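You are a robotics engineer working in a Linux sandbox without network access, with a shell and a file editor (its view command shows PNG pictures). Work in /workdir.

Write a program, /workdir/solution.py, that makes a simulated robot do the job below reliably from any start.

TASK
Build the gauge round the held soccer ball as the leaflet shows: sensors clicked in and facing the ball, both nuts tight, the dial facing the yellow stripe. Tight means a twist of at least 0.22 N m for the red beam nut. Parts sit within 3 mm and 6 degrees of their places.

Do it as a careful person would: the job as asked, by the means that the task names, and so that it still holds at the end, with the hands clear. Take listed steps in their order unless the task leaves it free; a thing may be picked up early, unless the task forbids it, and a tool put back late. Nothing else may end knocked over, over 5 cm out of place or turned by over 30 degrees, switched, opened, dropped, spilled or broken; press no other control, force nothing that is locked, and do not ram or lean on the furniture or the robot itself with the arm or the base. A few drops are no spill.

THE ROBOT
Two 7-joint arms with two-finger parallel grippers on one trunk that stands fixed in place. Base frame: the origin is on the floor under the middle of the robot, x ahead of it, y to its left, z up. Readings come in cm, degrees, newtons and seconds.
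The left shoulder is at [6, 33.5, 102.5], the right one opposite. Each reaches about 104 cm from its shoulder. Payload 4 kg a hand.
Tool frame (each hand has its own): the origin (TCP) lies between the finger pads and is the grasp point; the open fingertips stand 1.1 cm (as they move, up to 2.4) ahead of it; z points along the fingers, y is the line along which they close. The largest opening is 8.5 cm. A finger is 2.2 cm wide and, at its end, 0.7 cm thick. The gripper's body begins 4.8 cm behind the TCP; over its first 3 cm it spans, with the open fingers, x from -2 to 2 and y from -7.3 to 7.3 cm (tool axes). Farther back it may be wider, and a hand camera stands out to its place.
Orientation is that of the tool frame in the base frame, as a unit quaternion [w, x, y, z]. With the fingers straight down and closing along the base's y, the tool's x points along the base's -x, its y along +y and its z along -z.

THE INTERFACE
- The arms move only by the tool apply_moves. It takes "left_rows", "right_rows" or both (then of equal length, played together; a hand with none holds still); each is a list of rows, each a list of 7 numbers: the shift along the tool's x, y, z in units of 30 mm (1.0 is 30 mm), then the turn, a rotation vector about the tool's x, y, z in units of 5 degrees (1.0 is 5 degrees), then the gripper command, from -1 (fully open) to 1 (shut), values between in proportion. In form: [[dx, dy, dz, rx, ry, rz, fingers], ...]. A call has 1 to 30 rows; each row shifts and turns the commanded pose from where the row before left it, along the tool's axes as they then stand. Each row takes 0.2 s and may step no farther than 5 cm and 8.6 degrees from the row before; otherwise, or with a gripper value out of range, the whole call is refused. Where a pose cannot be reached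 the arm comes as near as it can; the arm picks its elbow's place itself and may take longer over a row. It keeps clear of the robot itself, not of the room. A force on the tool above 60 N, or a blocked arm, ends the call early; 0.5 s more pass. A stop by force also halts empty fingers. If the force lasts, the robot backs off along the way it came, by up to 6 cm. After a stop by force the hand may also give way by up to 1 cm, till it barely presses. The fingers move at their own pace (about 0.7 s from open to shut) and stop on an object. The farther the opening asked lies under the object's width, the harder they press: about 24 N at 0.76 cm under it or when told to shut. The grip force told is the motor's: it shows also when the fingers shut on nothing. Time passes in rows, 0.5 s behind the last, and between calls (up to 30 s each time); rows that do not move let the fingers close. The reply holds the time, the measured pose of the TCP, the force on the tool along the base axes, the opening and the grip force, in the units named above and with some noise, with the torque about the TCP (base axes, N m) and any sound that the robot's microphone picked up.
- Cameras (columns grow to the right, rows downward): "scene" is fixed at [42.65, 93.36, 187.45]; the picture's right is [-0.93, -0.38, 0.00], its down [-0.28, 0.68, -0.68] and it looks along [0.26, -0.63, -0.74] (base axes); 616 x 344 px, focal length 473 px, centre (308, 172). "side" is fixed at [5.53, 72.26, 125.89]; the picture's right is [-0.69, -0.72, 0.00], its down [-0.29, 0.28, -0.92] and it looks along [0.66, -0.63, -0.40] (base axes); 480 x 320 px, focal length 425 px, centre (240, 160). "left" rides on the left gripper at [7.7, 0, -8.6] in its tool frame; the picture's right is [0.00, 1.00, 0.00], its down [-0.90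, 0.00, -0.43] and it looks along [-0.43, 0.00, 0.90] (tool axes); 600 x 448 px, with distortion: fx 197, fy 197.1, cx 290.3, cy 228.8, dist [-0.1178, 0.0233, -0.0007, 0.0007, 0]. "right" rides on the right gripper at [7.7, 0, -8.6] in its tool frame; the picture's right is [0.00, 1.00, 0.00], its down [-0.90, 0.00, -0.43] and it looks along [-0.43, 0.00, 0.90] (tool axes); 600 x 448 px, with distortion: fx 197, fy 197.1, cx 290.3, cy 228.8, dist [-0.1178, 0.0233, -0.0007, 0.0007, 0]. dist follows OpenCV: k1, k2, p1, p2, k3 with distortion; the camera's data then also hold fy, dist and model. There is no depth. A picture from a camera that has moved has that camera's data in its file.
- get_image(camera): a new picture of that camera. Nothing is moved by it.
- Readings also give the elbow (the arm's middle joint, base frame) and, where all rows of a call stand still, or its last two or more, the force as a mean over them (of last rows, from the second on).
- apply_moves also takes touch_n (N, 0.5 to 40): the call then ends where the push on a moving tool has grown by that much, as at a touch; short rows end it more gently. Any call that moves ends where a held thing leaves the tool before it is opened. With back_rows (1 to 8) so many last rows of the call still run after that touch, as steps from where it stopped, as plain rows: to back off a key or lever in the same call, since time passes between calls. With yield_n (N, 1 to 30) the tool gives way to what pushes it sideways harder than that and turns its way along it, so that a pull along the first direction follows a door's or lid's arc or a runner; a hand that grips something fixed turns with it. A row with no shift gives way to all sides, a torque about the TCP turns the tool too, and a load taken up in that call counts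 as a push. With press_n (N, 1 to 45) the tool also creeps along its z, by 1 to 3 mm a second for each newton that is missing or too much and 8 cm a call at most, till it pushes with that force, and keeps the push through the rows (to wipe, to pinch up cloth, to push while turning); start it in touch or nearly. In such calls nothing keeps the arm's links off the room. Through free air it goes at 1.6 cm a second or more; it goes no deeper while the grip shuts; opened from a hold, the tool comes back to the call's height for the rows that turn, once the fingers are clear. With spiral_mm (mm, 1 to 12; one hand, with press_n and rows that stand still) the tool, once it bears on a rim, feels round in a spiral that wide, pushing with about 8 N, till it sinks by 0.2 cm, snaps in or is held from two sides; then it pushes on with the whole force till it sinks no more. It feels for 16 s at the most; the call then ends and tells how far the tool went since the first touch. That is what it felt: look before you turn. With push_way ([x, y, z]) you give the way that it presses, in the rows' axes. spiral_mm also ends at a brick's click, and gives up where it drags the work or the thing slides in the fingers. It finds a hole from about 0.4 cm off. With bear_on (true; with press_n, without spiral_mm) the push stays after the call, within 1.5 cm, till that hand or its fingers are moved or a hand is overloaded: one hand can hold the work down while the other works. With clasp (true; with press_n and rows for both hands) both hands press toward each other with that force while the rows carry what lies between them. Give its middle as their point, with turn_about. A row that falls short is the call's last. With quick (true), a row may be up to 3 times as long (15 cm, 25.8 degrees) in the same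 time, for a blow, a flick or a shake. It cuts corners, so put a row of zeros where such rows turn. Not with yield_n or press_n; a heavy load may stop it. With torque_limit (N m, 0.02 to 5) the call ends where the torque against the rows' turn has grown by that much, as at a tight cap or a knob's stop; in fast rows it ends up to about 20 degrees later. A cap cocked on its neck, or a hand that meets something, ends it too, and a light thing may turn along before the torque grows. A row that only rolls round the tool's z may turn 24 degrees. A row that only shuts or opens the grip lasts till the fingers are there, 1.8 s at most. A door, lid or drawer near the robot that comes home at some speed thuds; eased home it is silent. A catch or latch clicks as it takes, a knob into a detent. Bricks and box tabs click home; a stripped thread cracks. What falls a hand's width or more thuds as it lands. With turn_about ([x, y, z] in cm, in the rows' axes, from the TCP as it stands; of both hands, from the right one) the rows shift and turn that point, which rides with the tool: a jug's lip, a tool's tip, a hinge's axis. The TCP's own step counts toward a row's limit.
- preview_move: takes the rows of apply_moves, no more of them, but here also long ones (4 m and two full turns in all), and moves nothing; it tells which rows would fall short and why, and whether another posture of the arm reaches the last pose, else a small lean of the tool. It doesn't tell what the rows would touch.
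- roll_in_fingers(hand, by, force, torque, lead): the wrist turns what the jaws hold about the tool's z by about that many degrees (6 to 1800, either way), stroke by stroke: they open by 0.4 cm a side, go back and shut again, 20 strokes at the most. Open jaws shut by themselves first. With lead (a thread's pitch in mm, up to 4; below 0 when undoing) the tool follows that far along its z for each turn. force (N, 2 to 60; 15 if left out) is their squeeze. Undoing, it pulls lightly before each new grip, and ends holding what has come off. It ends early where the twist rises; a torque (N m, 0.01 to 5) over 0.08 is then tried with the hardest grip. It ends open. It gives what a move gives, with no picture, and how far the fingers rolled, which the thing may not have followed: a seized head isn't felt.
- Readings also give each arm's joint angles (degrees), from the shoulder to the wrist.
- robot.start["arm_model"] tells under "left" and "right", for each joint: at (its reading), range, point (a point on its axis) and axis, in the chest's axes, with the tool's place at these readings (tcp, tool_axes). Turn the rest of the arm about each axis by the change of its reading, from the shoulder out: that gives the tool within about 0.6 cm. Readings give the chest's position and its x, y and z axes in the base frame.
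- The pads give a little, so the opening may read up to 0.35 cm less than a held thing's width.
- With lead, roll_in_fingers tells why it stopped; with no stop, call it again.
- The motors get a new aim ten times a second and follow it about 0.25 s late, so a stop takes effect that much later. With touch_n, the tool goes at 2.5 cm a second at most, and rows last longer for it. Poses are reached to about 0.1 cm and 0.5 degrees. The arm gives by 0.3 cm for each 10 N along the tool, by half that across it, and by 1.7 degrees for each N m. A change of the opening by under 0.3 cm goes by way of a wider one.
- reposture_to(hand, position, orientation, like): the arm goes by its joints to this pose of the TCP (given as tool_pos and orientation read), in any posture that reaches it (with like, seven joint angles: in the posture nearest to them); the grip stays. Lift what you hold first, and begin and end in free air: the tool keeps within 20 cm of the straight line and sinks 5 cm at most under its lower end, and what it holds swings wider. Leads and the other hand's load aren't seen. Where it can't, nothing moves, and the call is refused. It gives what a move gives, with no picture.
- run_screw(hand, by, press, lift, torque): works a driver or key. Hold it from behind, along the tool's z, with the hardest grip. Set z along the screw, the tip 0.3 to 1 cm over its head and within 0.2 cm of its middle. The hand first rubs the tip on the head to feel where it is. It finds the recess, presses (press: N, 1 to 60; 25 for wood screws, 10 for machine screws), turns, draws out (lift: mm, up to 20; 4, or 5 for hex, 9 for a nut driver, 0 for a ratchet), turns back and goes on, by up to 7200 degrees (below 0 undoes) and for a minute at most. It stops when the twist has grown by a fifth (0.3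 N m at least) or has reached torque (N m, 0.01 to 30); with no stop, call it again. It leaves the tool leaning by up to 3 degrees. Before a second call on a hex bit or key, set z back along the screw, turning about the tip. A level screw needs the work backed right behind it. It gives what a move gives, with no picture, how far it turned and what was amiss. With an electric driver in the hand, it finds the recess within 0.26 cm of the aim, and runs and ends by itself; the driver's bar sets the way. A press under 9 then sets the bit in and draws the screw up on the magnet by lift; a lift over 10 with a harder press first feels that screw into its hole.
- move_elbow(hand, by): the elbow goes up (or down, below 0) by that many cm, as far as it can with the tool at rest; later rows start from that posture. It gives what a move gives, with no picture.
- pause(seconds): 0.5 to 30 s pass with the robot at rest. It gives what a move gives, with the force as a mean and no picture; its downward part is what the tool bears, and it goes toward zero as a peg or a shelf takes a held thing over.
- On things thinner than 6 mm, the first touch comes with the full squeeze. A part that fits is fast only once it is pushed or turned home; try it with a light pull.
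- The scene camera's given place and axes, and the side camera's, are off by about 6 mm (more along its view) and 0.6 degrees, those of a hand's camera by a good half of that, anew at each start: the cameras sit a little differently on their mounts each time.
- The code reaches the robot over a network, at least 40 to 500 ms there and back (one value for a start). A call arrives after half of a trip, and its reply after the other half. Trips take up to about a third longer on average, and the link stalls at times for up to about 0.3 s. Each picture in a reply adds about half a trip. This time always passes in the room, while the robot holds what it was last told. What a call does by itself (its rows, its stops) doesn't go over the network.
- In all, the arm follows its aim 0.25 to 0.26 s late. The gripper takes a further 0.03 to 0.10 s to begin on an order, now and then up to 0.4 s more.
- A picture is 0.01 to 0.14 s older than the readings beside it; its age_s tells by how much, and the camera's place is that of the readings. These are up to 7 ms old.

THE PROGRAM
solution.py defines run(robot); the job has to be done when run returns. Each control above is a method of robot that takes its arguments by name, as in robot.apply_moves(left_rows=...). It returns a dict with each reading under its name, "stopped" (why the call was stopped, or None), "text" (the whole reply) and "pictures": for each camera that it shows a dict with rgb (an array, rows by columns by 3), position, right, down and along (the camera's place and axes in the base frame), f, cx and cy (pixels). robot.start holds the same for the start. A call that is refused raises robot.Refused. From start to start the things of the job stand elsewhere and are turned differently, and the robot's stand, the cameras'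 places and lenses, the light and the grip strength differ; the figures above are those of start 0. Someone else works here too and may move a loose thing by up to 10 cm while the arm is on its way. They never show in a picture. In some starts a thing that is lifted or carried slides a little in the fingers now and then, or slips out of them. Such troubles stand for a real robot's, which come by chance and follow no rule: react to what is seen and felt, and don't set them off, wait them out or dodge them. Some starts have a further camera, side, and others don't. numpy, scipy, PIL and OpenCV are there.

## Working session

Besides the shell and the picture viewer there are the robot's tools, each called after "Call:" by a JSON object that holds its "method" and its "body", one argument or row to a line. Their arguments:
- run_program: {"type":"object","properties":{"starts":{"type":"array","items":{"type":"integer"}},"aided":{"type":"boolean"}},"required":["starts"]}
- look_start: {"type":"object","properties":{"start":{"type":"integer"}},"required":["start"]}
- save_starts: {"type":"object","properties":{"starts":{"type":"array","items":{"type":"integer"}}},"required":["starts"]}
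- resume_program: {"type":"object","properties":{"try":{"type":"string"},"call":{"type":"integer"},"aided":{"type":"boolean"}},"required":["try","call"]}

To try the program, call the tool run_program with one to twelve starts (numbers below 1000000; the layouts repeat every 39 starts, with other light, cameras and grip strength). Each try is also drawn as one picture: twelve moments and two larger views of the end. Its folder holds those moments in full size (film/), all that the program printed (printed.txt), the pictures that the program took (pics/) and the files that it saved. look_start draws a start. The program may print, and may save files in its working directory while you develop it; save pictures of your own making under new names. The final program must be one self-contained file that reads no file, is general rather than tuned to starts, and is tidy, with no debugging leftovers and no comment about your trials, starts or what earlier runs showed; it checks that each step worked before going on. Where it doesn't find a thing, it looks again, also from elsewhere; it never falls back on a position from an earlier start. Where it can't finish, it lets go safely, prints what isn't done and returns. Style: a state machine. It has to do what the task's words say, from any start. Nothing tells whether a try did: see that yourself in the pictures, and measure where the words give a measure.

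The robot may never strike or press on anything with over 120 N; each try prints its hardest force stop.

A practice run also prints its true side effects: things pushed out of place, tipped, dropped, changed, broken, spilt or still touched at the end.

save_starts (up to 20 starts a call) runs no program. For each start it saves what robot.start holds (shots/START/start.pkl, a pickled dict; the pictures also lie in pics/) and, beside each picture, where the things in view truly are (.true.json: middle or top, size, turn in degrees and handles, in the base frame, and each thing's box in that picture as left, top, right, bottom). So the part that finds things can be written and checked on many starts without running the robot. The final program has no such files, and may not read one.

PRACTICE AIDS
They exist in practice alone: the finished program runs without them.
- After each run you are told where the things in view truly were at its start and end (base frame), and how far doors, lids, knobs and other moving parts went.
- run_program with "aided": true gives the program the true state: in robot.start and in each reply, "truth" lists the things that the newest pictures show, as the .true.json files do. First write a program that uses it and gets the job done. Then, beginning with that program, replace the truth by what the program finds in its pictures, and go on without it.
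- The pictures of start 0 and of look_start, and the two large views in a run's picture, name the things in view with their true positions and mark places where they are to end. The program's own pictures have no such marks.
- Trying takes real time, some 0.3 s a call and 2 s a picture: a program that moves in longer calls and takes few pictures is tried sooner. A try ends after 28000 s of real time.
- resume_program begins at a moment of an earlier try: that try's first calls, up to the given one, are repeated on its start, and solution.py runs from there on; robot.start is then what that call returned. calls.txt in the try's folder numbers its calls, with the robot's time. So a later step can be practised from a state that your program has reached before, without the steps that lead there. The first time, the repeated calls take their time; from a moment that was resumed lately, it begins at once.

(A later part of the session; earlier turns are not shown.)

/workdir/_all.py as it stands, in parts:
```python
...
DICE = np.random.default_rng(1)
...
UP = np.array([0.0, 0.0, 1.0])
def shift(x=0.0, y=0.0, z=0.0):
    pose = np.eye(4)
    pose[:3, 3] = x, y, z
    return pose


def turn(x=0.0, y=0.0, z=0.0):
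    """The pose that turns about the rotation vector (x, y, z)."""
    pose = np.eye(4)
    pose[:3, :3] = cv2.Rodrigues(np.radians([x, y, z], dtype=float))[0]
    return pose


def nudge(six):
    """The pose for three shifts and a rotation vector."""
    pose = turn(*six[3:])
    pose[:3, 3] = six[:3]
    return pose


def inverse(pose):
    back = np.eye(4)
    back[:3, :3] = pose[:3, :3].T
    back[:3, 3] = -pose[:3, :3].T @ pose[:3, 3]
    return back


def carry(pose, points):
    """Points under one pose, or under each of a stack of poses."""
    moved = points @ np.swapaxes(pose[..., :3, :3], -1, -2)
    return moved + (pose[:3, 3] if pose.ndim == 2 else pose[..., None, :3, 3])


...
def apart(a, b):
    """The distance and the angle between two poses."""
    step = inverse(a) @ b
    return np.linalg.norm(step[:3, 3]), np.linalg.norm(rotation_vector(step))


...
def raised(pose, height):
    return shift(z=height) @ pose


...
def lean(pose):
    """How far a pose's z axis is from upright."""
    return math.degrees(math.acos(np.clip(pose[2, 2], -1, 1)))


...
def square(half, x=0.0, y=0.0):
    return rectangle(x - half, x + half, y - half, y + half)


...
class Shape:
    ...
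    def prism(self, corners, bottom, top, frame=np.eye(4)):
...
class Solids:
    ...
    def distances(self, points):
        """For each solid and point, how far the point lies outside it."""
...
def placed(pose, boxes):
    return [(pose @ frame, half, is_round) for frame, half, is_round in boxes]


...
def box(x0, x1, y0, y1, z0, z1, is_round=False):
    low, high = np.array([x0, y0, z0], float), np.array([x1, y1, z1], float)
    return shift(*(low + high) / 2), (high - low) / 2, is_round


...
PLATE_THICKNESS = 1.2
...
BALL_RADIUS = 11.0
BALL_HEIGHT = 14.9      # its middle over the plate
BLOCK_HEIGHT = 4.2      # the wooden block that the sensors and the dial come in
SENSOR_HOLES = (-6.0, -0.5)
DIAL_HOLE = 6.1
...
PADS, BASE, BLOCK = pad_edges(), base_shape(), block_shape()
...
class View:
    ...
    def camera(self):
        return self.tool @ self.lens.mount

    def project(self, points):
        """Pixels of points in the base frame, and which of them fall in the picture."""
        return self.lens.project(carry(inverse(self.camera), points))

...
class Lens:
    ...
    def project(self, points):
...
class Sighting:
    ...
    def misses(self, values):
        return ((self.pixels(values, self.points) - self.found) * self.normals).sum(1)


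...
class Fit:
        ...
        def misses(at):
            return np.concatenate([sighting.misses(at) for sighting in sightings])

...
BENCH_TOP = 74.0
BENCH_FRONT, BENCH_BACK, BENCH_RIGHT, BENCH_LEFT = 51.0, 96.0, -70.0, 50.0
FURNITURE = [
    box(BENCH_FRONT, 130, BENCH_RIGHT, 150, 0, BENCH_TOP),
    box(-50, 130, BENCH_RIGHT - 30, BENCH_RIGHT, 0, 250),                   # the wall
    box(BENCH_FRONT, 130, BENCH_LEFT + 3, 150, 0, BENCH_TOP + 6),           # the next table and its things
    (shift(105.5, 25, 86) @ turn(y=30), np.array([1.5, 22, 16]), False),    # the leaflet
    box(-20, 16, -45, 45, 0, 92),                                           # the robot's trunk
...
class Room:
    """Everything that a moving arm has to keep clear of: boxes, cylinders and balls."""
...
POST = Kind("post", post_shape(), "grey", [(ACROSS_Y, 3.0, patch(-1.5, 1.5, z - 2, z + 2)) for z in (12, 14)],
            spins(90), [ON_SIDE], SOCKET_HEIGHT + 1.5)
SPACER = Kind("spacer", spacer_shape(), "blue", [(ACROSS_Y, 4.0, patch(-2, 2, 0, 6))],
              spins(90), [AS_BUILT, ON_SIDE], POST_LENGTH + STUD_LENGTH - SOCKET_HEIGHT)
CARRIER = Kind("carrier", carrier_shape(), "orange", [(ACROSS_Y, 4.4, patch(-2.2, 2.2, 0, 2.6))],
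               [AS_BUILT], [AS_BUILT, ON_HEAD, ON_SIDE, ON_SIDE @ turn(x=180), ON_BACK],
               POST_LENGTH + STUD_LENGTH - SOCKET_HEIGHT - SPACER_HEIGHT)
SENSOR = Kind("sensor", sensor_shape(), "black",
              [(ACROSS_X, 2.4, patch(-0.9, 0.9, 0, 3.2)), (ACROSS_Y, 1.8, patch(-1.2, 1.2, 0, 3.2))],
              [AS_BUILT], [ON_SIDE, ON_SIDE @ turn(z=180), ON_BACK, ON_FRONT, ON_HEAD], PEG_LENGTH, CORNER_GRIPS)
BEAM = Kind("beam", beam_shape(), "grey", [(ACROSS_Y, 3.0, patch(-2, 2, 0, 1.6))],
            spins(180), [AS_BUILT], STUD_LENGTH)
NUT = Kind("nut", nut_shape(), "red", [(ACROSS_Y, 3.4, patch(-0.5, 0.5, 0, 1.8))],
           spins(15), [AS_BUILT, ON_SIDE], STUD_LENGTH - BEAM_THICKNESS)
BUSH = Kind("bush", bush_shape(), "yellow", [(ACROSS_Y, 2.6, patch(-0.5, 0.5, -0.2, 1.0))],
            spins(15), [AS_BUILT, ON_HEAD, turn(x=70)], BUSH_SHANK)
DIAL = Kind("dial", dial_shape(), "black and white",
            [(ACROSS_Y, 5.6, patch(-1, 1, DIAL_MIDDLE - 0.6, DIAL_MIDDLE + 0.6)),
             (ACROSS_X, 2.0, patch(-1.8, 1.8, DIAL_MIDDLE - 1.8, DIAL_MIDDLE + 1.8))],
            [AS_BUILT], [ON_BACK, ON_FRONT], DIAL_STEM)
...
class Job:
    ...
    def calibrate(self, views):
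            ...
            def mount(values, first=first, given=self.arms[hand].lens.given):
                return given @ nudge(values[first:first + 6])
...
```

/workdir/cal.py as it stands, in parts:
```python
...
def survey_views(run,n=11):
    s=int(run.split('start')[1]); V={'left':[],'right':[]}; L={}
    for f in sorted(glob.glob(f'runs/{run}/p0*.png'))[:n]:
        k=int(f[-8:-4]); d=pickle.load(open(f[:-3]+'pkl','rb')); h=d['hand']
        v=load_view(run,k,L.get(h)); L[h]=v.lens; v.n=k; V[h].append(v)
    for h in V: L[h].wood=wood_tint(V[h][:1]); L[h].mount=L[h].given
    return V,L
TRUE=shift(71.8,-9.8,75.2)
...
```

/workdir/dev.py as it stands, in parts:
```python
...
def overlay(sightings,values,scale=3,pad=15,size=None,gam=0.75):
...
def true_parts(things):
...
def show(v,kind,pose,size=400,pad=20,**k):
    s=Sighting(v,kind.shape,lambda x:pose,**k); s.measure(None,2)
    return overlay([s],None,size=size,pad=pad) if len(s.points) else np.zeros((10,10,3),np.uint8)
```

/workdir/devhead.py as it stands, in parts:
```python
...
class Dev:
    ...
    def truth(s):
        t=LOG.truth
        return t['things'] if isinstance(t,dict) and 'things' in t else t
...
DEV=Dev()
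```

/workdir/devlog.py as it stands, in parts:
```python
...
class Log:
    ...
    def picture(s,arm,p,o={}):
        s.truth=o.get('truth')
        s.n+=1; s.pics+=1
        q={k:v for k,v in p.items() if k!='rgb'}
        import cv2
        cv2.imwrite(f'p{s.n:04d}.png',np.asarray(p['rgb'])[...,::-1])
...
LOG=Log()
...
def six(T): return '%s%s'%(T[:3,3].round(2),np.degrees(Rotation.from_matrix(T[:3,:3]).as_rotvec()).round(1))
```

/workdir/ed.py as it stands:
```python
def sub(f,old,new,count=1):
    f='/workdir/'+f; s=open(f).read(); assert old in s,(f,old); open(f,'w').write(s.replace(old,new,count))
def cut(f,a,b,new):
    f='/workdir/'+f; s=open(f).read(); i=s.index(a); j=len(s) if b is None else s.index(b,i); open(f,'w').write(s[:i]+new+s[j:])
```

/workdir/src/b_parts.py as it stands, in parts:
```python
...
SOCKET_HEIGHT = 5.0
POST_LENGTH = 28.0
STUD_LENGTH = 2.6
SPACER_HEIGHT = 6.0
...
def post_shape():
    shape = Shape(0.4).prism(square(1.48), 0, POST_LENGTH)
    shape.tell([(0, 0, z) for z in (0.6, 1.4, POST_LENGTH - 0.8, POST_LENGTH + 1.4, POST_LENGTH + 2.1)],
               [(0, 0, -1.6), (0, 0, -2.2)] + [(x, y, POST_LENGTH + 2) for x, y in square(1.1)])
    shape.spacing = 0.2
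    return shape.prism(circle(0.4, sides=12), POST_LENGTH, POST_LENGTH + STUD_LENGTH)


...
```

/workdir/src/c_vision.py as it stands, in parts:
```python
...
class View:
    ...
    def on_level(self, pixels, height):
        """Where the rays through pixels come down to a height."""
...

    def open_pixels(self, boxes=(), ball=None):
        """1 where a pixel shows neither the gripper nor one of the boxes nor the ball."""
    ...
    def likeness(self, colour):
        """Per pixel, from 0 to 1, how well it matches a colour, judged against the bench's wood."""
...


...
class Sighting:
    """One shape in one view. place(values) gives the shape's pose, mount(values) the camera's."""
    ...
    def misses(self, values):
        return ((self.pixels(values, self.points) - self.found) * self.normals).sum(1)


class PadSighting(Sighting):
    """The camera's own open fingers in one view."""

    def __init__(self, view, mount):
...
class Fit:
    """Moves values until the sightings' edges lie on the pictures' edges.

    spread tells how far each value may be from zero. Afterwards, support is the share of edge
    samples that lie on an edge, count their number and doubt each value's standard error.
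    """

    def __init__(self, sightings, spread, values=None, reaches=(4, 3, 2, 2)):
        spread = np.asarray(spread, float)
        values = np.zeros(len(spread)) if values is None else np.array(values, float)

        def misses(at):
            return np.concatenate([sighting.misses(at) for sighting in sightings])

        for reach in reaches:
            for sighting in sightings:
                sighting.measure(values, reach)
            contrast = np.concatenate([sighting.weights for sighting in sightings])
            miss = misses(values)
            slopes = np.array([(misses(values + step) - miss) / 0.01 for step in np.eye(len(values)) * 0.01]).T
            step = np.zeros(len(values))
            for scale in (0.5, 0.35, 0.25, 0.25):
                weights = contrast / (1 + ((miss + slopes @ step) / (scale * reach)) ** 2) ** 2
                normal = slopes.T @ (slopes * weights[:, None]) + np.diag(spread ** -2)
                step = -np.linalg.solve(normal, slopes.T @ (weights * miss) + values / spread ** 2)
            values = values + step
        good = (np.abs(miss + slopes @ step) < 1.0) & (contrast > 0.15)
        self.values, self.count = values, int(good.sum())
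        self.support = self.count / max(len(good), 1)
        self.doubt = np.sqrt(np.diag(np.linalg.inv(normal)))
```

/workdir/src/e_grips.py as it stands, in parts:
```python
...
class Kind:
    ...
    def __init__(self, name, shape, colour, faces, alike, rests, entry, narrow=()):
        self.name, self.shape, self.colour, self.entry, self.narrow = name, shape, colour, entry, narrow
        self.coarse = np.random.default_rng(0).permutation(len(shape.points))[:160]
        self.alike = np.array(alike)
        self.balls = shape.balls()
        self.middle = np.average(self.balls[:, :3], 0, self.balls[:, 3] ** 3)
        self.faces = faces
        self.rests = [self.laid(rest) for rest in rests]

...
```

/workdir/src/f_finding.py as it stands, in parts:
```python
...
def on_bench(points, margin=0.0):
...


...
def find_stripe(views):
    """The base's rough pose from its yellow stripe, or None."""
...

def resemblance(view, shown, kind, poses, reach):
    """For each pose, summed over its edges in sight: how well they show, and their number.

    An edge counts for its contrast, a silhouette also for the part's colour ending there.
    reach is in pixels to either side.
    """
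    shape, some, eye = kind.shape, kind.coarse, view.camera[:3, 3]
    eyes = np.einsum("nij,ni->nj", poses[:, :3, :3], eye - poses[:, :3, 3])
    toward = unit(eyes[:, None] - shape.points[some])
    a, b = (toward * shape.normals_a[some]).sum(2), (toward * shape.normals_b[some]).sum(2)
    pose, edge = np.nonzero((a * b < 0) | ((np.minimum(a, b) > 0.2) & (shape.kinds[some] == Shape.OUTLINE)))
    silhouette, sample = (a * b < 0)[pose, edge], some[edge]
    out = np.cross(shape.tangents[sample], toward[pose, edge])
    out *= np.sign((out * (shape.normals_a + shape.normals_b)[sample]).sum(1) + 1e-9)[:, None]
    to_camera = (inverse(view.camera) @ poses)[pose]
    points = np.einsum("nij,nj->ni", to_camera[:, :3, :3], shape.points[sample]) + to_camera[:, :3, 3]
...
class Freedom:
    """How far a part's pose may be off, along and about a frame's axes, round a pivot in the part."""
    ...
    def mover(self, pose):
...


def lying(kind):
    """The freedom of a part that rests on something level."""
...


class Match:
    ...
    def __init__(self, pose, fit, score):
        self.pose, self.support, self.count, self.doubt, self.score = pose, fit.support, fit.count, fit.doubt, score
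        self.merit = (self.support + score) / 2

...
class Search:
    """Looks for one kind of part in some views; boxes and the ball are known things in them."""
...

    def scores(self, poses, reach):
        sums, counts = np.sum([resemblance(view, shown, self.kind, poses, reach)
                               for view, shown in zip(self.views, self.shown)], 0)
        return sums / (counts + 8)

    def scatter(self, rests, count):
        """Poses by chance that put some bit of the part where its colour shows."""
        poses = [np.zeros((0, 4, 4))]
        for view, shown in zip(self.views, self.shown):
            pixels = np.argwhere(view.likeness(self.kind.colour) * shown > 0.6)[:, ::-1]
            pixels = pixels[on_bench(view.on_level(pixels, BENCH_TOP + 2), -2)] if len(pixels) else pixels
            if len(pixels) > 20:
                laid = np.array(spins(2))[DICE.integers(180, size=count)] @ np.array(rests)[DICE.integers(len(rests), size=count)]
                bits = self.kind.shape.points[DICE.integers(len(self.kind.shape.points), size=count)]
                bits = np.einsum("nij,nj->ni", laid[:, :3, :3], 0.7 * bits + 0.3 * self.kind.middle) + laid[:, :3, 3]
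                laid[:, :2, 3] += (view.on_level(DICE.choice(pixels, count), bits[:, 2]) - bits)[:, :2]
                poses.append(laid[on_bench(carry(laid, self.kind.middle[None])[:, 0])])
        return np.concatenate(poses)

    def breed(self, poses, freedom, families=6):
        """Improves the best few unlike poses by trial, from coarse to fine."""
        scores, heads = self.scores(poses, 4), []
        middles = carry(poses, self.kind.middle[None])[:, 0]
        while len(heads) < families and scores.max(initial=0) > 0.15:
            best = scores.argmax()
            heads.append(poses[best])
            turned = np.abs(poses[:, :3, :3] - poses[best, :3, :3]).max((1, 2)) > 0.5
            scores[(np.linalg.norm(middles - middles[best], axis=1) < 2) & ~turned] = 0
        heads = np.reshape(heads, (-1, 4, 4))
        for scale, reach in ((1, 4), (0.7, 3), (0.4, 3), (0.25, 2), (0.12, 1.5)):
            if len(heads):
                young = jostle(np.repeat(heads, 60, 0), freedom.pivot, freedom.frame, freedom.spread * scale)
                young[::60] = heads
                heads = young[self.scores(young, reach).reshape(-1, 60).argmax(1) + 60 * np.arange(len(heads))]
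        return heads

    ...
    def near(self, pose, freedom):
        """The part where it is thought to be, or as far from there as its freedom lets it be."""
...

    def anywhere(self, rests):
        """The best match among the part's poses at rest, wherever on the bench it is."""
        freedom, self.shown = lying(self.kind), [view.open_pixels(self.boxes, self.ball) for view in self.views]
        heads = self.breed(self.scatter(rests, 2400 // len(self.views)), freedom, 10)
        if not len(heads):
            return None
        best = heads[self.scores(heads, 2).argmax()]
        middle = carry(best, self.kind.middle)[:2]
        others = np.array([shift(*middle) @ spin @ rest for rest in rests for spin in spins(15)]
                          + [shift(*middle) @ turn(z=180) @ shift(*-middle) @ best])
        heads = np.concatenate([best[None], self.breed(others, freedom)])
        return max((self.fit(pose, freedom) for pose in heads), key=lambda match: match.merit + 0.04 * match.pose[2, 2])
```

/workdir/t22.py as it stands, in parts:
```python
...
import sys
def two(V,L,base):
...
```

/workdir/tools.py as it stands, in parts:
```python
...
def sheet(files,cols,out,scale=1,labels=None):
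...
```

```bash
cd /workdir; cp -r src /tmp/src_old; cat > e1.py <<'E'
from ed import *
sub('src/b_parts.py','POST_LENGTH = 28.0\nSTUD_LENGTH = 2.6','POST_LENGTH = 27.8\nSTUD_LENGTH = 2.8')
sub('src/b_parts.py','prism(square(1.48), 0, POST_LENGTH)','prism(square(1.45), 0, POST_LENGTH)')
sub('src/b_parts.py','POST_LENGTH + 1.4, POST_LENGTH + 2.1)]','POST_LENGTH + 1.5, POST_LENGTH + 2.2)]')
sub('src/f_finding.py','''    shape, some, eye = kind.shape, kind.coarse, view.camera[:3, 3]
''','''    shape, some, eye = kind.shape, kind.coarse, view.camera[:3, 3]
''')
cut('src/f_finding.py','    def scores(self, poses, reach):','    def scatter(','''    def scores(self, poses, reach):
        totals, spots = np.zeros((2, len(poses))), carry(poses, self.kind.spots)
        for view, shown in zip(self.views, self.shown):
            pixels, inside = view.project(spots)
            columns, rows = np.moveaxis(np.clip(pixels, 0, view.lens.size - 1).astype(int), -1, 0)
            seen = (inside * shown[rows, columns]).any(1)
            if seen.any():
                totals[:, seen] += resemblance(view, shown, self.kind, poses[seen], reach)
        return totals[0] / (totals[1] + 8)

''')
sub('src/e_grips.py','''        self.alike = np.array(alike)
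''','''        self.spots = shape.points[self.coarse[:6]]
        self.alike = np.array(alike)
''')
E
PYTHONPATH=. python3 e1.py
cat > t24.py <<'E'
from t22 import *
import time
RUNS=[f'017_start{s}' for s in range(4,10)]+[f'018_start{s}' for s in range(10,22)]
def prep(run):
    V,L=survey_views(run); f1,fit,S,place=two(V,L,TRUE); B=place(fit.values)
    for x in S: x.view.lens.mount=x.mount(fit.values)
    return V,L,B,fit,S
if __name__=='__main__':
  for run in RUNS:
    V,L=survey_views(run)
    b=find_stripe([V['left'][0]]+V['right'][:2])
    if b is None: print(run,'no stripe'); continue
    f1,fit,S,place=two(V,L,b); B=place(fit.values)
    sup=lambda X:np.mean(np.concatenate([(np.abs(x.misses(fit.values))<1)&(x.weights>.15) for x in X]))
    print(run,six(inverse(TRUE)@b),six(inverse(TRUE)@B),fit.values[6:],'%.2f %.2f %.2f | %.2f %.2f'%(f1.support,sup(S[:4]),sup(S[4:11]),sup(S[11:16]),sup(S[16:])))
    pickle.dump((B,[x.mount(fit.values) for x in (S[0],S[-1])]),open(f'runs/{run}/cal.pkl','wb'))
E
timeout 500 python3 t24.py
```

```text
017_start4 [-0.33  0.3   0.  ][ 0.   0.  -0.1] [-0.15 -0.04 -0.02][ 0.  0. -0.] [ 0.214  0.091  0.172  0.177 -0.081 -0.416  0.334 -0.125 -0.528 -0.157 -0.06   0.341] 0.84 0.86 0.84 | 0.98 0.96
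017_start5 [0.42 0.45 0.  ][0.  0.  0.3] [ 0.   -0.09  0.05][-0.  0.  0.] [-0.176  0.247  0.172  0.085 -0.222  0.083  0.14   0.276  0.593  0.021  0.377  0.278] 0.82 0.79 0.84 | 0.97 0.97
017_start6 [0.01 0.05 0.  ][ 0.  0. -0.] [ 0.03 -0.07  0.03][-0.  0.  0.] [-0.152 -0.06  -0.124 -0.271  0.015 -0.203 -0.129 -0.027  0.074  0.096  0.251  0.176] 0.85 0.83 0.85 | 0.98 0.98
017_start7 [-0.01  0.02  0.  ][ 0.   0.  -0.3] [-0.13  0.04  0.01][-0. -0. -0.] [ 0.09   0.232 -0.345  0.016  0.37   0.085 -0.118 -0.125  0.086 -0.131  0.174  0.044] 0.79 0.77 0.79 | 0.95 0.98
017_start8 [0.08 0.03 0.  ][ 0.   0.  -0.2] [-0.09  0.02 -0.02][ 0.  0. -0.] [-0.022 -0.063  0.207 -0.188  0.034 -0.087 -0.334  0.038 -0.44  -0.303  0.646 -0.398] 0.80 0.77 0.81 | 0.98 0.98
017_start9 [0.06 0.3  0.  ][0. 0. 0.] [ 0.03 -0.09  0.04][-0.   0.  -0.1] [ 0.722  0.41  -0.154  0.116 -0.16  -0.737  0.235 -0.083  0.62   0.162  0.165  0.2  ] 0.81 0.81 0.82 | 0.98 0.98
018_start10 [0.08 0.72 0.  ][0.  0.  0.5] [-0.09  0.12 -0.01][-0. -0. -0.] [ 0.047  0.12  -0.427  0.002  0.26  -0.247  0.483  0.232 -0.041 -0.2    0.089  0.044] 0.82 0.79 0.83 | 0.97 0.98
018_start11 [ 0.06 -0.09  0.  ][ 0.   0.  -0.2] [-0.1  -0.07 -0.01][-0. -0.  0.] [-0.101  0.428 -0.29   0.338 -0.323  0.36   0.116  0.182 -0.579 -0.21  -0.005  0.144] 0.78 0.76 0.79 | 0.96 0.96
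018_start12 [-0.09 -0.2   0.  ][0. 0. 0.] [ 0.05 -0.11  0.01][-0.   0.  -0.1] [-0.384 -0.308  0.075 -0.187  0.16   0.046 -0.021  0.023 -0.596 -0.026 -0.062  0.09 ] 0.84 0.90 0.80 | 0.97 0.96
018_start13 [-0.22  0.52  0.  ][ 0.   0.  -0.3] [0.   0.09 0.01][ 0.   0.  -0.1] [ 0.1   -0.328  0.008 -0.2    0.023 -0.056  0.133 -0.033 -0.599  0.006  0.377  0.059] 0.81 0.82 0.80 | 0.96 0.97
018_start14 [ 0.01 -0.1   0.  ][ 0.   0.  -0.2] [ 0.05 -0.07  0.02][-0.   0.  -0.1] [ 0.212 -0.085  0.306  0.018 -0.375 -0.125 -0.047  0.216 -0.42   0.152  0.257  0.102] 0.79 0.85 0.77 | 0.98 0.96
018_start15 [0.25 0.64 0.  ][ 0.   0.  -0.3] [-0.11  0.08  0.03][ 0.  0. -0.] [-0.344  0.253  0.889 -0.096  0.455 -0.055  0.385  0.116 -0.4   -0.453  0.346  0.235] 0.66 0.75 0.82 | 0.99 0.52
018_start16 [0.04 0.26 0.  ][ 0.   0.  -0.4] [-0.1   0.08 -0.01][-0.  0.  0.] [-0.079  0.55  -0.68  -0.203  0.373 -0.113  0.247 -0.374  0.277 -0.371  0.163  0.141] 0.80 0.76 0.80 | 0.97 0.98
018_start17 [ 0.82 -0.04  0.  ][0.  0.  0.3] [0.11 0.   0.03][-0.   0.  -0.1] [ 0.213  0.146 -0.19  -0.359  0.158  0.409 -0.528  0.305  1.134 -0.027  0.067  0.167] 0.82 0.83 0.82 | 0.99 0.98
018_start18 [-0.21  0.35  0.  ][0.  0.  0.5] [-0.11 -0.    0.02][ 0.  0. -0.] [-0.145  0.109 -0.25   0.437  0.087 -0.048  0.256  0.346 -0.649  0.082  0.285  0.298] 0.83 0.83 0.84 | 0.97 0.97
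018_start19 [0.15 0.6  0.  ][0.  0.  0.5] [-0.17 -0.02  0.01][-0.  0. -0.] [-0.098  0.148  0.025  0.187 -0.248 -0.014  0.434  0.238  0.522 -0.052  0.197 -0.08 ] 0.84 0.87 0.82 | 0.98 0.96
018_start20 [ 0.03 -0.19  0.  ][ 0.   0.  -1.2] [ 0.12  0.02 -0.04][ 0.   0.  -0.1] [-0.23   0.199  0.028 -0.006 -0.044  0.371 -0.441 -0.402 -0.497 -0.258  0.248 -0.053] 0.78 0.76 0.79 | 0.98 0.96
018_start21 [-0.07  0.44  0.  ][0.  0.  0.2] [ 0.06 -0.01  0.04][-0.  0. -0.] [-0.187 -0.026 -0.905 -0.078  0.39   0.286  0.273 -0.127  0.076  0.025  0.067  0.407] 0.87 0.88 0.86 | 0.99 0.99
```

```bash
cd /workdir; cat > t25.py <<'E'
from t24 import *
V,L=survey_views('018_start15')
b=find_stripe([V['left'][0]]+V['right'][:2])
f1,fit,S,place=two(V,L,b)
print(f1.values,f1.support,f1.doubt); print(fit.values)
sheet([overlay([x],fit.values,size=600) for x in [S[0],S[7],S[11],S[18]]],2,'o.png')
f1,fit,S,place=two(V,L,TRUE);print(f1.values,f1.support,fit.values,fit.support)
E
python3 t25.py
```

```text
[-0.067  0.053  0.006  0.005 -0.     0.445 -0.175 -0.028  0.709 -0.289 -0.064 -0.41  -0.012 -0.284 -0.434 -0.461  0.144 -0.018] 0.6567840948726892 [0.029 0.025 0.047 0.02  0.02  0.042 0.085 0.058 0.067 0.101 0.15  0.087 0.046 0.045 0.054 0.068 0.063 0.041]
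[-0.368 -0.56   0.025  0.005  0.001  0.285 -0.344  0.253  0.889 -0.096  0.455 -0.055  0.385  0.116 -0.4   -0.453  0.346  0.235]
[-0.08   0.073  0.021  0.004  0.002  0.015 -0.257  0.186  0.863 -0.186  0.335 -0.13   0.514  0.094 -0.349 -0.368  0.202  0.122] 0.7975567190226877 [-0.109  0.087  0.024  0.004  0.001 -0.026 -0.345  0.254  0.887 -0.094  0.452 -0.062  0.426  0.164 -0.328 -0.306  0.28   0.191] 0.8398416886543536
```

View /workdir/o.png

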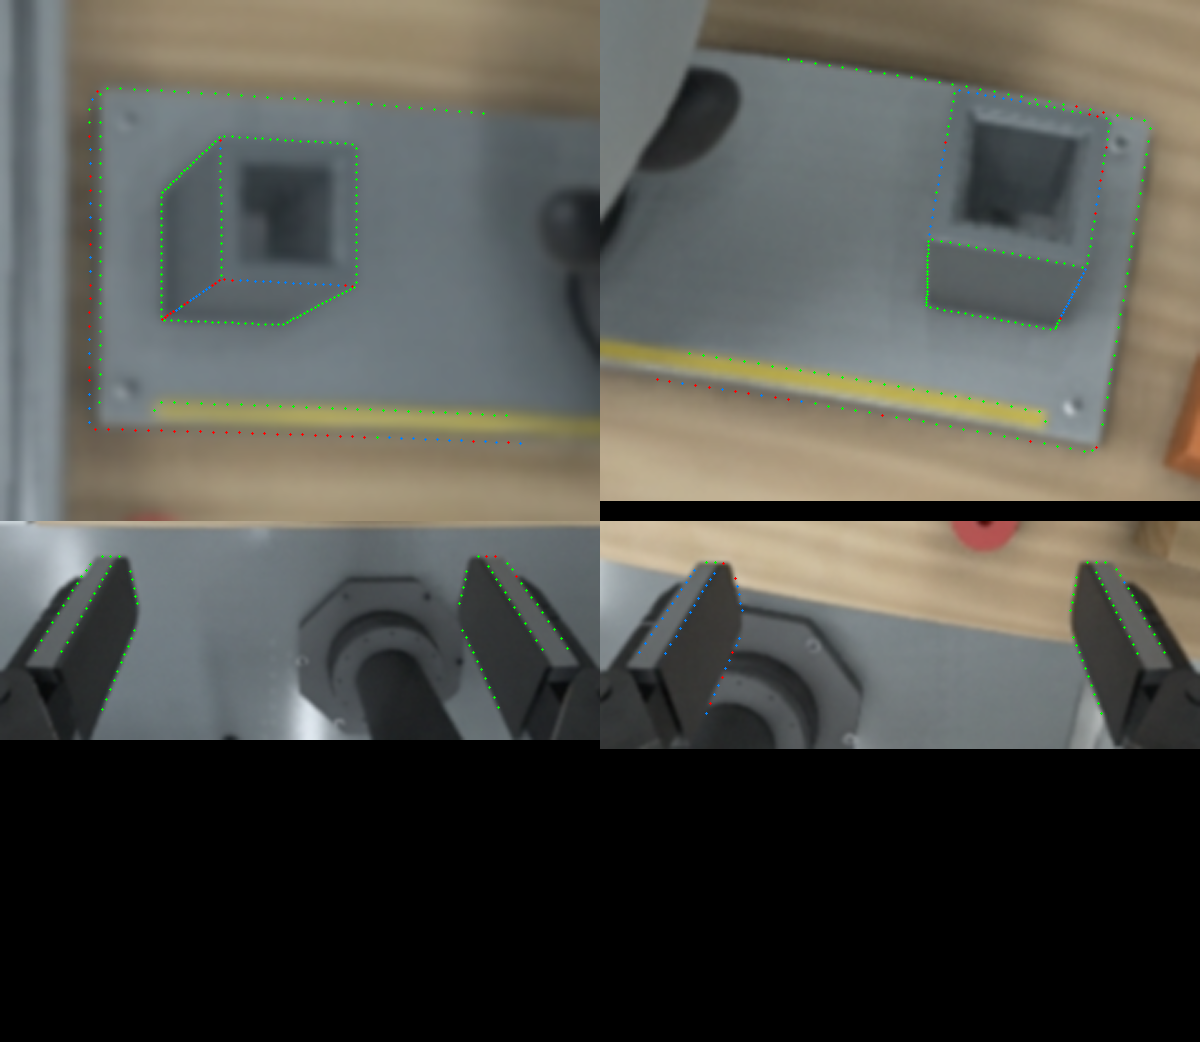

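```bash
cd /workdir; cat > t25.py <<'E'
from t24 import *
V,L=survey_views('018_start15')
f1,fit,S,place=two(V,L,TRUE)
for x in S[16:]:
    m=x.misses(fit.values); n=len(m)//2
    print(((np.abs(m)<1)&(x.weights>.15))[:n].mean(),((np.abs(m)<1)&(x.weights>.15))[n:].mean(), x.view.opening)
ims=[]
for x in (S[16],S[19]):
    im=overlay([x],fit.values,size=1800); ims+= [im[:,:600],im[:,-600:]]
sheet(ims,2,'o.png')
print(L['right'].focal,L['right'].centre,L['right'].distortion)
E
python3 t25.py
```

```text
1.0 0.9285714285714286 8.52
0.9761904761904762 0.9761904761904762 8.52
0.9761904761904762 0.9047619047619048 8.52
0.8333333333333334 0.9761904761904762 8.52
1.0 0.9761904761904762 8.52
1.0 0.9523809523809523 8.52
[197.  197.1] [290.3 228.8] [-0.118  0.023 -0.001  0.001  0.   ]
```

View /workdir/o.png

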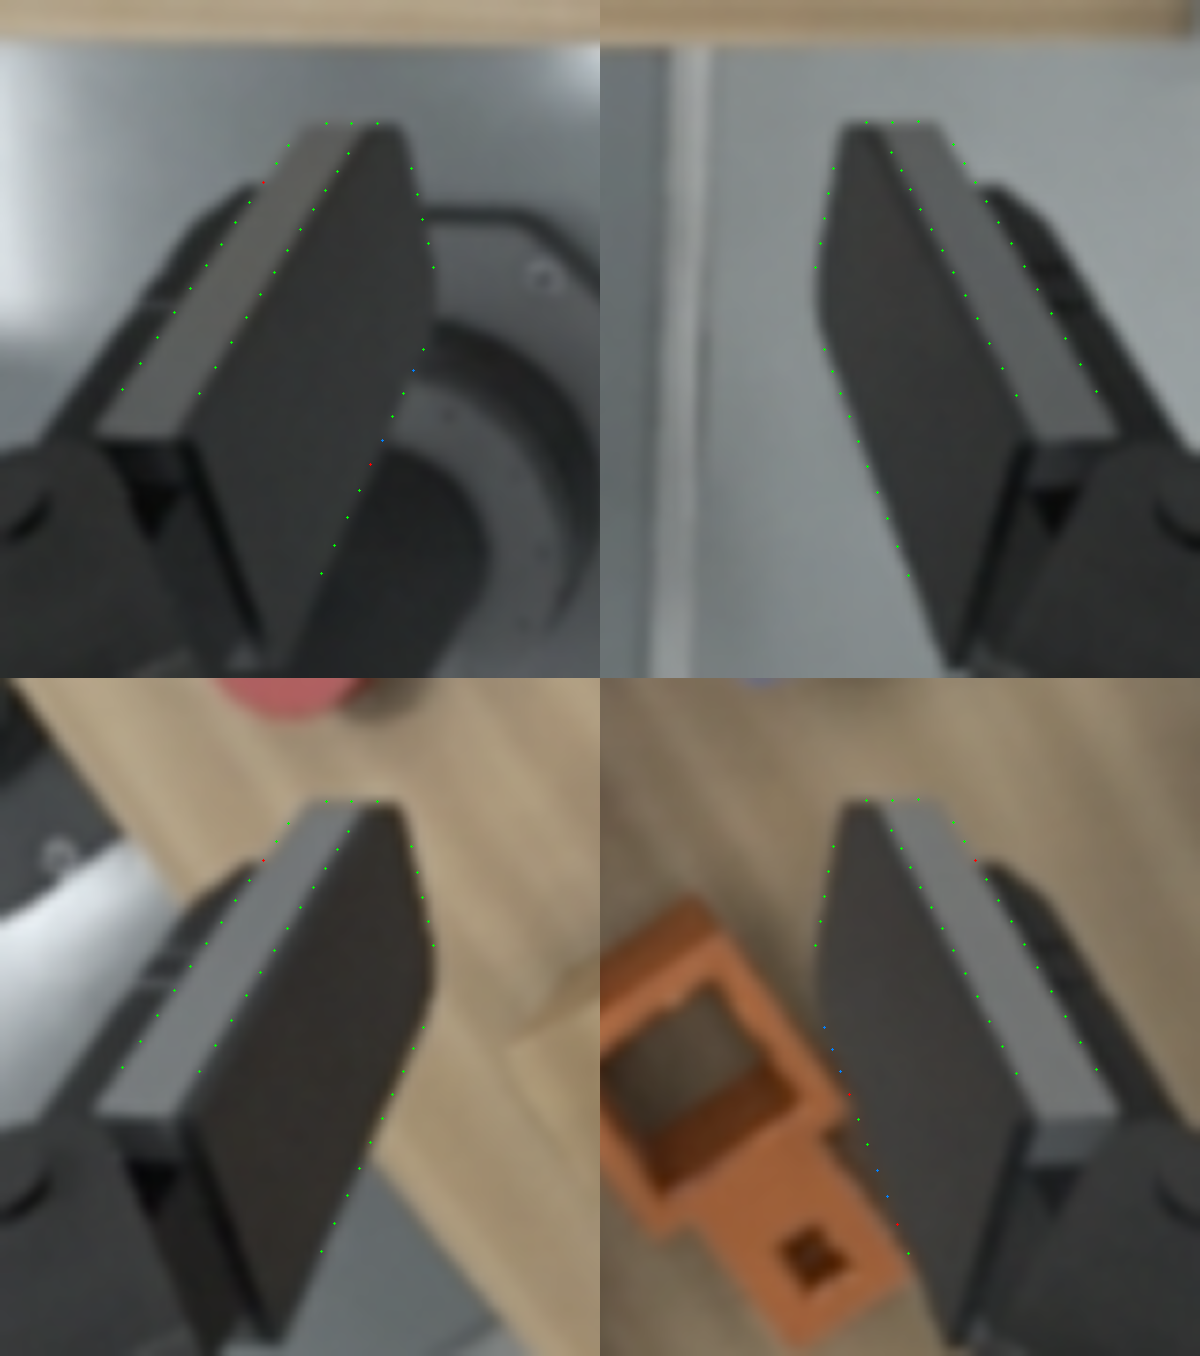

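```bash
cd /workdir; cat > e1.py <<'E'
from ed import *
sub('src/c_vision.py','''        return ((self.pixels(values, self.points) - self.found) * self.normals).sum(1)
''','''        return ((self.pixels(values, self.points) - self.found) * self.normals).sum(1)

    def hits(self, values):
        """Which edge samples lie on an edge of the picture."""
        return (np.abs(self.misses(values)) < 1.0) & (self.weights > 0.15)
''')
sub('src/c_vision.py','''        good = (np.abs(miss + slopes @ step) < 1.0) & (contrast > 0.15)
        self.values, self.count = values, int(good.sum())
        self.support = self.count / max(len(good), 1)
        self.doubt = np.sqrt(np.diag(np.linalg.inv(normal)))
''','''        hits = np.concatenate([sighting.hits(values) for sighting in sightings])
        self.values, self.count = values, int(hits.sum())
        self.support = self.count / max(len(hits), 1)
''')
sub('src/c_vision.py','''    samples that lie on an edge, count their number and doubt each value's standard error.''','''    samples that lie on an edge, and count their number.''')
sub('src/f_finding.py','self.pose, self.support, self.count, self.doubt, self.score = pose, fit.support, fit.count, fit.doubt, score','self.pose, self.support, self.count, self.score = pose, fit.support, fit.count, score')
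sub('src/f_finding.py','''def resemblance(''','''def calibrate(views, base):
    """The base's exact pose, or None. Each lens learns how it really sits on its gripper.

    The base's edges give a first fit; the cameras' own open fingers then sharpen it.
    """
    place, ball = Freedom(np.zeros(6), np.zeros(3)).mover(base), carry(base, BALL_HEIGHT * UP)
    lenses = list(dict.fromkeys(view.lens for view in views))
    spread = np.array([1, 1, 0.05, 0.02, 0.02, 2] + [0.4, 0.4, 0.4, 0.5, 0.5, 0.5] * len(lenses))
    plates, pads = [], []
    for i, lens in enumerate(lenses, 1):
        def mount(values, i=i, given=lens.given):
            return given @ nudge(values[6 * i:6 * i + 6])
        plates.append([Sighting(view, BASE, place, ball=ball, mount=mount) for view in views if view.lens is lens])
        pads.append([PadSighting(view, mount) for view in views if view.lens is lens])
    values = np.zeros(len(spread))
    for _ in range(6):
        values = Fit(sum(plates, []), spread, values, (8, 7, 6, 5, 4, 3, 2, 2)).values
        values = Fit(sum(plates + pads, []), spread, values, (6, 5, 4, 3, 2, 2, 1.5)).values
        supports = [np.concatenate([sighting.hits(values) for sighting in group]).mean() for group in plates + pads]
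        LOG("calib", values, np.array(supports), six(place(values)))  # dev
        if min(supports[:len(lenses)]) > 0.65 and min(supports[len(lenses):]) > 0.8:
            for lens, group in zip(lenses, pads):
                lens.mount = group[0].mount(values)
            return place(values)
        values = values + DICE.normal(0, spread / 5)
    return None


def resemblance(''')
cut('src/f_finding.py','    def anywhere(self, rests):',None,'''    def anywhere(self, rests):
        """The best match among the part's poses at rest, wherever on the bench it is."""
        freedom, self.shown = lying(self.kind), [view.open_pixels(self.boxes, self.ball) for view in self.views]
        heads = self.breed(self.scatter(rests, 2400), freedom, 8)
        if not len(heads):
            return None
        best = heads[self.scores(heads, 2).argmax()]
        middle = carry(best, self.kind.middle)[:2]
        others = np.array([shift(*middle) @ spin @ rest for rest in rests for spin in spins(15)])
        heads = np.concatenate([best[None], self.breed(others, freedom, 5)])
        heads = [self.slid(pose) for pose in heads[np.argsort(-self.scores(heads, 2))[:3]]]
        return max((self.fit(pose, freedom) for pose in heads), key=lambda match: match.merit + 0.04 * match.pose[2, 2])

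    def slid(self, pose):
        """A long part's pose, moved along its length or turned end for end to where its ends show."""
        size = np.ptp(self.kind.shape.points, axis=0)
        if size.max() < 20:
            return pose
        pose = self.fit(pose, lying(self.kind)).pose
        middle, way = shift(*carry(pose, self.kind.middle)), pose[:3, size.argmax()]
        poses = np.array([shift(*way * slide) @ middle @ spin @ inverse(middle) @ pose
                          for spin in spins(180) for slide in np.arange(-8, 8, 0.2)])
        return poses[self.scores(poses, 2).argmax()]
''')
cut('src/f_finding.py','    def scatter(self, rests, count):','    def breed(','''    def scatter(self, rests, count):
        """Poses by chance that put some bit of the part where its colour shows."""
        poses, count = [np.zeros((0, 4, 4))], count // len(self.views)
        for view, shown in zip(self.views, self.shown):
            pixels = np.argwhere(view.likeness(self.kind.colour) * shown > 0.6)[:, ::-1]
            pixels = pixels[on_bench(view.on_level(pixels, BENCH_TOP + 2), -2)] if len(pixels) else pixels
            if len(pixels) > 20:
                laid = np.array(spins(2))[DICE.integers(180, size=count)] @ DICE.choice(rests, count)
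                bits = 0.7 * DICE.choice(self.kind.shape.points, count) + 0.3 * self.kind.middle
                bits = np.einsum("nij,nj->ni", laid[:, :3, :3], bits) + laid[:, :3, 3]
                laid[:, :2, 3] += (view.on_level(DICE.choice(pixels, count), bits[:, 2]) - bits)[:, :2]
                poses.append(laid[on_bench(carry(laid, self.kind.middle[None])[:, 0])])
        return np.concatenate(poses)

''')
E
PYTHONPATH=. python3 e1.py
cat > src/f_model.py <<'E'


# --------------------------------------------------------------------------- what is where

BLOCK_TOP = BENCH_TOP + BLOCK_HEIGHT
SEARCH_ORDER = (BEAM, POST, DIAL, SENSOR, SPACER, CARRIER, NUT, BUSH)      # what is found masks later searches


class Part:
    """One of the gauge's parts; its pose is None while it is not known."""

    def __init__(self, kind):
        self.kind, self.pose, self.built = kind, None, False
        self.freedom = lying(kind)      # how its pose may be off
        self.views = []                 # those that show it where it now is
        self.last_seen = None

    def forget(self, place=None):
        self.last_seen = carry(self.pose, self.kind.middle) if place is None else place
        self.pose, self.built, self.views, self.freedom = None, False, [], lying(self.kind)


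class Bench:
    """What is known of the things on the bench."""

    def __init__(self, kinds):
        self.parts = [Part(kind) for kind in sorted(kinds, key=SEARCH_ORDER.index)]
        self.base = self.block = None

    @property
    def ball(self):
        return carry(self.base, BALL_HEIGHT * UP)

    def things(self, without=None):
        """The boxes of all that is known on the bench."""
        boxes = [] if self.base is None else placed(self.base, BASE.boxes)
        boxes += [] if self.block is None else placed(self.block, BLOCK.boxes)
        for part in self.parts:
            if part.pose is not None and part is not without:
                boxes += placed(part.pose, part.kind.shape.boxes)
        return boxes

    def room(self, without=None, balls=()):
        """What there is to keep clear of."""
        if self.base is None:
            return Room(FURNITURE + [box(BENCH_FRONT + 8, BENCH_BACK, -30, 10, BENCH_TOP, BENCH_TOP + 28)], balls)
        return Room(FURNITURE + self.things(without), [[*self.ball, BALL_RADIUS], *balls])

    def search(self, views, part):
        return Search(views, part.kind, self.things(part), self.ball)

    def in_block(self, part):
        return part.pose is not None and not part.built and lean(part.pose) < 15 and abs(part.pose[2, 3] - BLOCK_TOP) < 1

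    def matches(self, part, views):
        """Ever wider searches for a part: as it is delivered, then however it may have come to lie."""
        kind, search = part.kind, self.search(views, part)
        rests = [raised(rest, BENCH_TOP) for rest in kind.rests]
        if kind is SENSOR and self.block is not None:
            for hole in SENSOR_HOLES:
                if self.search(views, part).has_room(self.block @ shift(hole)):
                    yield search.near(self.block @ shift(hole), lying(kind))
        if kind in (SENSOR, DIAL):
            rests.insert(0, shift(*-kind.middle[:2], BLOCK_TOP))
        yield search.anywhere(rests[:1])
        yield search.anywhere(rests + [raised(rest, PLATE_THICKNESS) for rest in rests])

    def find(self, part, views):
        """Looks for a part in some views; tells whether it is found."""
        best = None
        for match in filter(None, self.matches(part, views)):
            DEV.found(part, match)  # dev
            best = match if best is None or match.merit > best.merit else best
            if best.merit > part.kind.clear:
                break
        if best is None or not best.sure:
            return False
        part.pose, part.views = best.pose, []
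        if part.kind is DIAL and self.in_block(part):
            self.block = part.pose @ turn(z=-90) @ shift(-DIAL_HOLE)
        return True
E
cat > t26.py <<'E'
from t24 import *
class DEVc:
    def found(s,part,m):
        K=part.kind
        e=min(((apart(p@shift(*K.middle)@inverse(shift(*K.middle))@a@shift(*K.middle),m.pose@shift(*K.middle))) for k,p in s.T if k is K for a in K.alike),key=lambda e:e[0]+e[1]/20)
        bad=e[0]>.6 or e[1]>8
        s.out.append('%s%s %.2f/%.0f s%.2f c%.2f'%('!!' if bad else '',K.name[:4],*e,m.support,m.score)); s.stat.append((K.name,bad,m.support,m.score,m.count))
import dev
D=dev.DEV=DEVc(); D.stat=[]
for K in SEARCH_ORDER: K.clear=0.6
Search.has_room=lambda s,p: s.blockers.distances(carry(p,s.kind.middle[None])).min()>0
for run in RUNS[int(sys.argv[1]):int(sys.argv[2])]:
    V,L=survey_views(run); V=V['left']+V['right']; s=int(run.split('start')[1]); D.T=true_parts(truth(s)); D.out=[]
    t=time.process_time()
    B=Bench([POST,POST,SPACER,SPACER,CARRIER,CARRIER,SENSOR,SENSOR,BEAM,NUT,NUT,BUSH,DIAL]); B.base=calibrate(V,find_stripe([V[0]]+V[5:7]))
    t1=time.process_time()
    for p in B.parts:
        if not B.find(p,V): D.out.append('NOT FOUND '+p.kind.name)
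    print(run,'t %.0f %.0f'%(t1-t,time.process_time()-t1),' | '.join(D.out),flush=True)
pickle.dump(D.stat,open('/tmp/stat%s.pkl'%sys.argv[1],'wb'))
E
export OPENBLAS_NUM_THREADS=1; (timeout 550 python3 t26.py 0 4 > f0.txt 2>&1 &  timeout 550 python3 t26.py 9 13 > f1.txt 2>&1; wait); cat f0.txt f1.txt | cut -c1-700
```

```text
017_start4 t 3 83 beam 0.17/0 s0.93 c0.76 | post 0.19/0 s0.71 c0.71 | post 0.17/0 s0.61 c0.73 | !!dial 0.18/179 s0.84 c0.64 | !!sens 17.13/129 s0.22 c0.13 | !!sens 8.75/179 s0.82 c0.51 | !!sens 17.10/142 s0.20 c0.16 | !!sens 9.43/174 s0.25 c0.38 | sens 0.18/0 s0.93 c0.77 | spac 0.18/1 s0.90 c0.86 | spac 0.17/0 s0.94 c0.81 | carr 0.14/0 s0.86 c0.79 | carr 0.19/0 s0.89 c0.79 | nut 0.18/2 s0.88 c0.82 | nut 0.12/7 s0.88 c0.80 | bush 0.19/7 s0.90 c0.75
017_start5 t 3 66 beam 0.04/0 s0.84 c0.76 | post 0.10/1 s0.61 c0.72 | post 0.06/0 s0.79 c0.72 | dial 0.20/1 s0.84 c0.64 | sens 0.11/0 s0.90 c0.81 | sens 0.13/0 s0.92 c0.81 | spac 0.15/0 s0.94 c0.82 | spac 0.14/0 s0.94 c0.81 | carr 0.15/0 s0.90 c0.80 | carr 0.12/0 s0.87 c0.78 | nut 0.06/5 s0.88 c0.79 | nut 0.07/4 s0.88 c0.79 | bush 0.03/4 s0.84 c0.72
017_start6 t 3 83 beam 0.07/0 s0.94 c0.76 | post 0.18/1 s0.63 c0.73 | post 0.19/1 s0.79 c0.73 | !!dial 0.21/179 s0.82 c0.62 | !!sens 17.56/131 s0.27 c0.16 | !!sens 10.38/171 s0.43 c0.28 | sens 0.08/1 s0.90 c0.82 | !!sens 17.50/134 s0.27 c0.15 | !!sens 9.12/169 s0.66 c0.44 | sens 0.17/1 s0.88 c0.80 | spac 0.10/0 s0.97 c0.80 | spac 0.11/1 s0.93 c0.79 | carr 0.10/0 s0.92 c0.79 | carr 0.15/1 s0.91 c0.78 | nut 0.07/2 s0.90 c0.78 | nut 0.09/4 s0.90 c0.79 | bush 0.06/3 s0.92 c0.73
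017_start7 t 3 108 !!beam 25.34/86 s0.43 c0.52 | !!beam 12.08/2 s0.65 c0.67 | !!post 11.63/2 s0.36 c0.44 | post 0.12/0 s0.77 c0.74 | !!post 12.06/178 s0.40 c0.39 | !!post 24.85/92 s0.37 c0.48 | NOT FOUND post | !!dial 0.15/180 s0.81 c0.61 | !!sens 18.91/180 s0.26 c0.08 | !!sens 12.10/174 s0.30 c0.20 | sens 0.15/1 s0.91 c0.79 | !!sens 18.91/180 s0.26 c0.08 | !!sens 12.17/179 s0.32 c0.23 | sens 0.11/0 s0.87 c0.78 | spac 0.20/1 s0.83 c0.82 | spac 0.14/0 s0.81 c0.80 | carr 0.16/0 s0.87 c0.77 | carr 0.16/0 s0.85 c0.75 | nut 0.16/3 s0.87 c0.79 | nut 0.13/3 s0.88 c0.77 | bush 0.07/1 s0.88 c0.72
018_start13 t 3 94 beam 0.14/0 s0.88 c0.68 | post 0.24/0 s0.70 c0.73 | post 0.12/0 s0.64 c0.72 | !!dial 0.07/180 s0.74 c0.61 | !!sens 16.29/110 s0.29 c0.15 | !!sens 9.25/179 s0.74 c0.37 | sens 0.13/1 s0.85 c0.74 | !!sens 16.37/143 s0.25 c0.15 | !!sens 9.82/168 s0.46 c0.35 | !!sens 16.49/8 s0.27 c0.55 | sens 0.03/1 s0.82 c0.75 | spac 0.12/1 s0.89 c0.78 | spac 0.06/0 s0.86 c0.75 | carr 0.09/0 s0.89 c0.77 | carr 0.09/0 s0.86 c0.76 | nut 0.10/6 s0.89 c0.79 | nut 0.14/4 s0.82 c0.77 | bush 0.07/7 s0.86 c0.73
018_start14 t 3 76 !!beam 14.18/13 s0.47 c0.52 | beam 0.04/0 s0.90 c0.76 | post 0.15/1 s0.60 c0.70 | post 0.11/0 s0.71 c0.77 | !!dial 0.13/180 s0.85 c0.63 | !!sens 15.69/180 s0.36 c0.16 | !!sens 9.51/178 s0.92 c0.41 | NOT FOUND sensor | !!sens 15.75/136 s0.34 c0.16 | !!sens 8.81/178 s0.85 c0.51 | spac 0.09/1 s0.86 c0.80 | spac 0.11/0 s0.86 c0.77 | carr 0.11/0 s0.82 c0.79 | carr 0.06/0 s0.87 c0.78 | nut 0.08/3 s0.85 c0.79 | nut 0.11/4 s0.89 c0.79 | bush 0.12/2 s0.84 c0.74
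018_start15 t 3 88 beam 0.16/0 s0.92 c0.77 | post 0.17/0 s0.78 c0.73 | post 0.18/0 s0.68 c0.73 | !!dial 0.03/180 s0.78 c0.58 | !!sens 16.97/131 s0.26 c0.15 | !!sens 10.51/175 s0.29 c0.27 | sens 0.17/0 s0.93 c0.79 | !!sens 16.86/132 s0.25 c0.15 | !!sens 9.68/165 s0.38 c0.33 | sens 0.12/1 s0.91 c0.79 | spac 0.11/0 s0.91 c0.82 | spac 0.19/1 s0.88 c0.77 | carr 0.19/1 s0.90 c0.78 | carr 0.10/0 s0.86 c0.78 | nut 0.20/6 s0.92 c0.79 | nut 0.18/2 s0.87 c0.81 | bush 0.14/2 s0.88 c0.75
018_start16 t 3 95 !!beam 25.17/69 s0.56 c0.54 | !!beam 15.95/18 s0.56 c0.60 | post 0.29/1 s0.58 c0.72 | !!post 28.24/93 s0.42 c0.52 | !!post 35.75/39 s0.26 c0.45 | NOT FOUND post | !!dial 88.36/29 s0.39 c0.45 | !!dial 31.10/172 s0.37 c0.54 | NOT FOUND dial | sens 0.12/0 s0.83 c0.69 | sens 0.14/0 s0.89 c0.79 | spac 0.06/0 s0.94 c0.84 | spac 0.11/0 s0.89 c0.84 | carr 0.14/0 s0.90 c0.78 | carr 0.13/0 s0.87 c0.77 | nut 0.13/2 s0.82 c0.77 | nut 0.14/4 s0.82 c0.75 | bush 0.06/6 s0.82 c0.70
```

```bash
cd /workdir; cat > t25.py <<'E'
from t24 import *
ims=[]
for run in ('017_start4','018_start16','018_start13'):
    V,L=survey_views(run); s=int(run.split('start')[1]); P=[p for k,p in true_parts(truth(s)) if k is DIAL][0]
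    for v in V['right']:
        px,ins=v.project(carry(P,np.array([[0,0,3.]])))
        if ins[0]:
            u,w=px[0].astype(int); im=v.smooth[max(w-45,0):w+45,max(u-45,0):u+45].astype(np.uint8); ims.append(cv2.resize(im,(220,220),interpolation=cv2.INTER_CUBIC))
        else: ims.append(np.zeros((220,220,3),np.uint8))
sheet(ims,6,'o.png')
E
python3 t25.py
```

```text
(no output)
```

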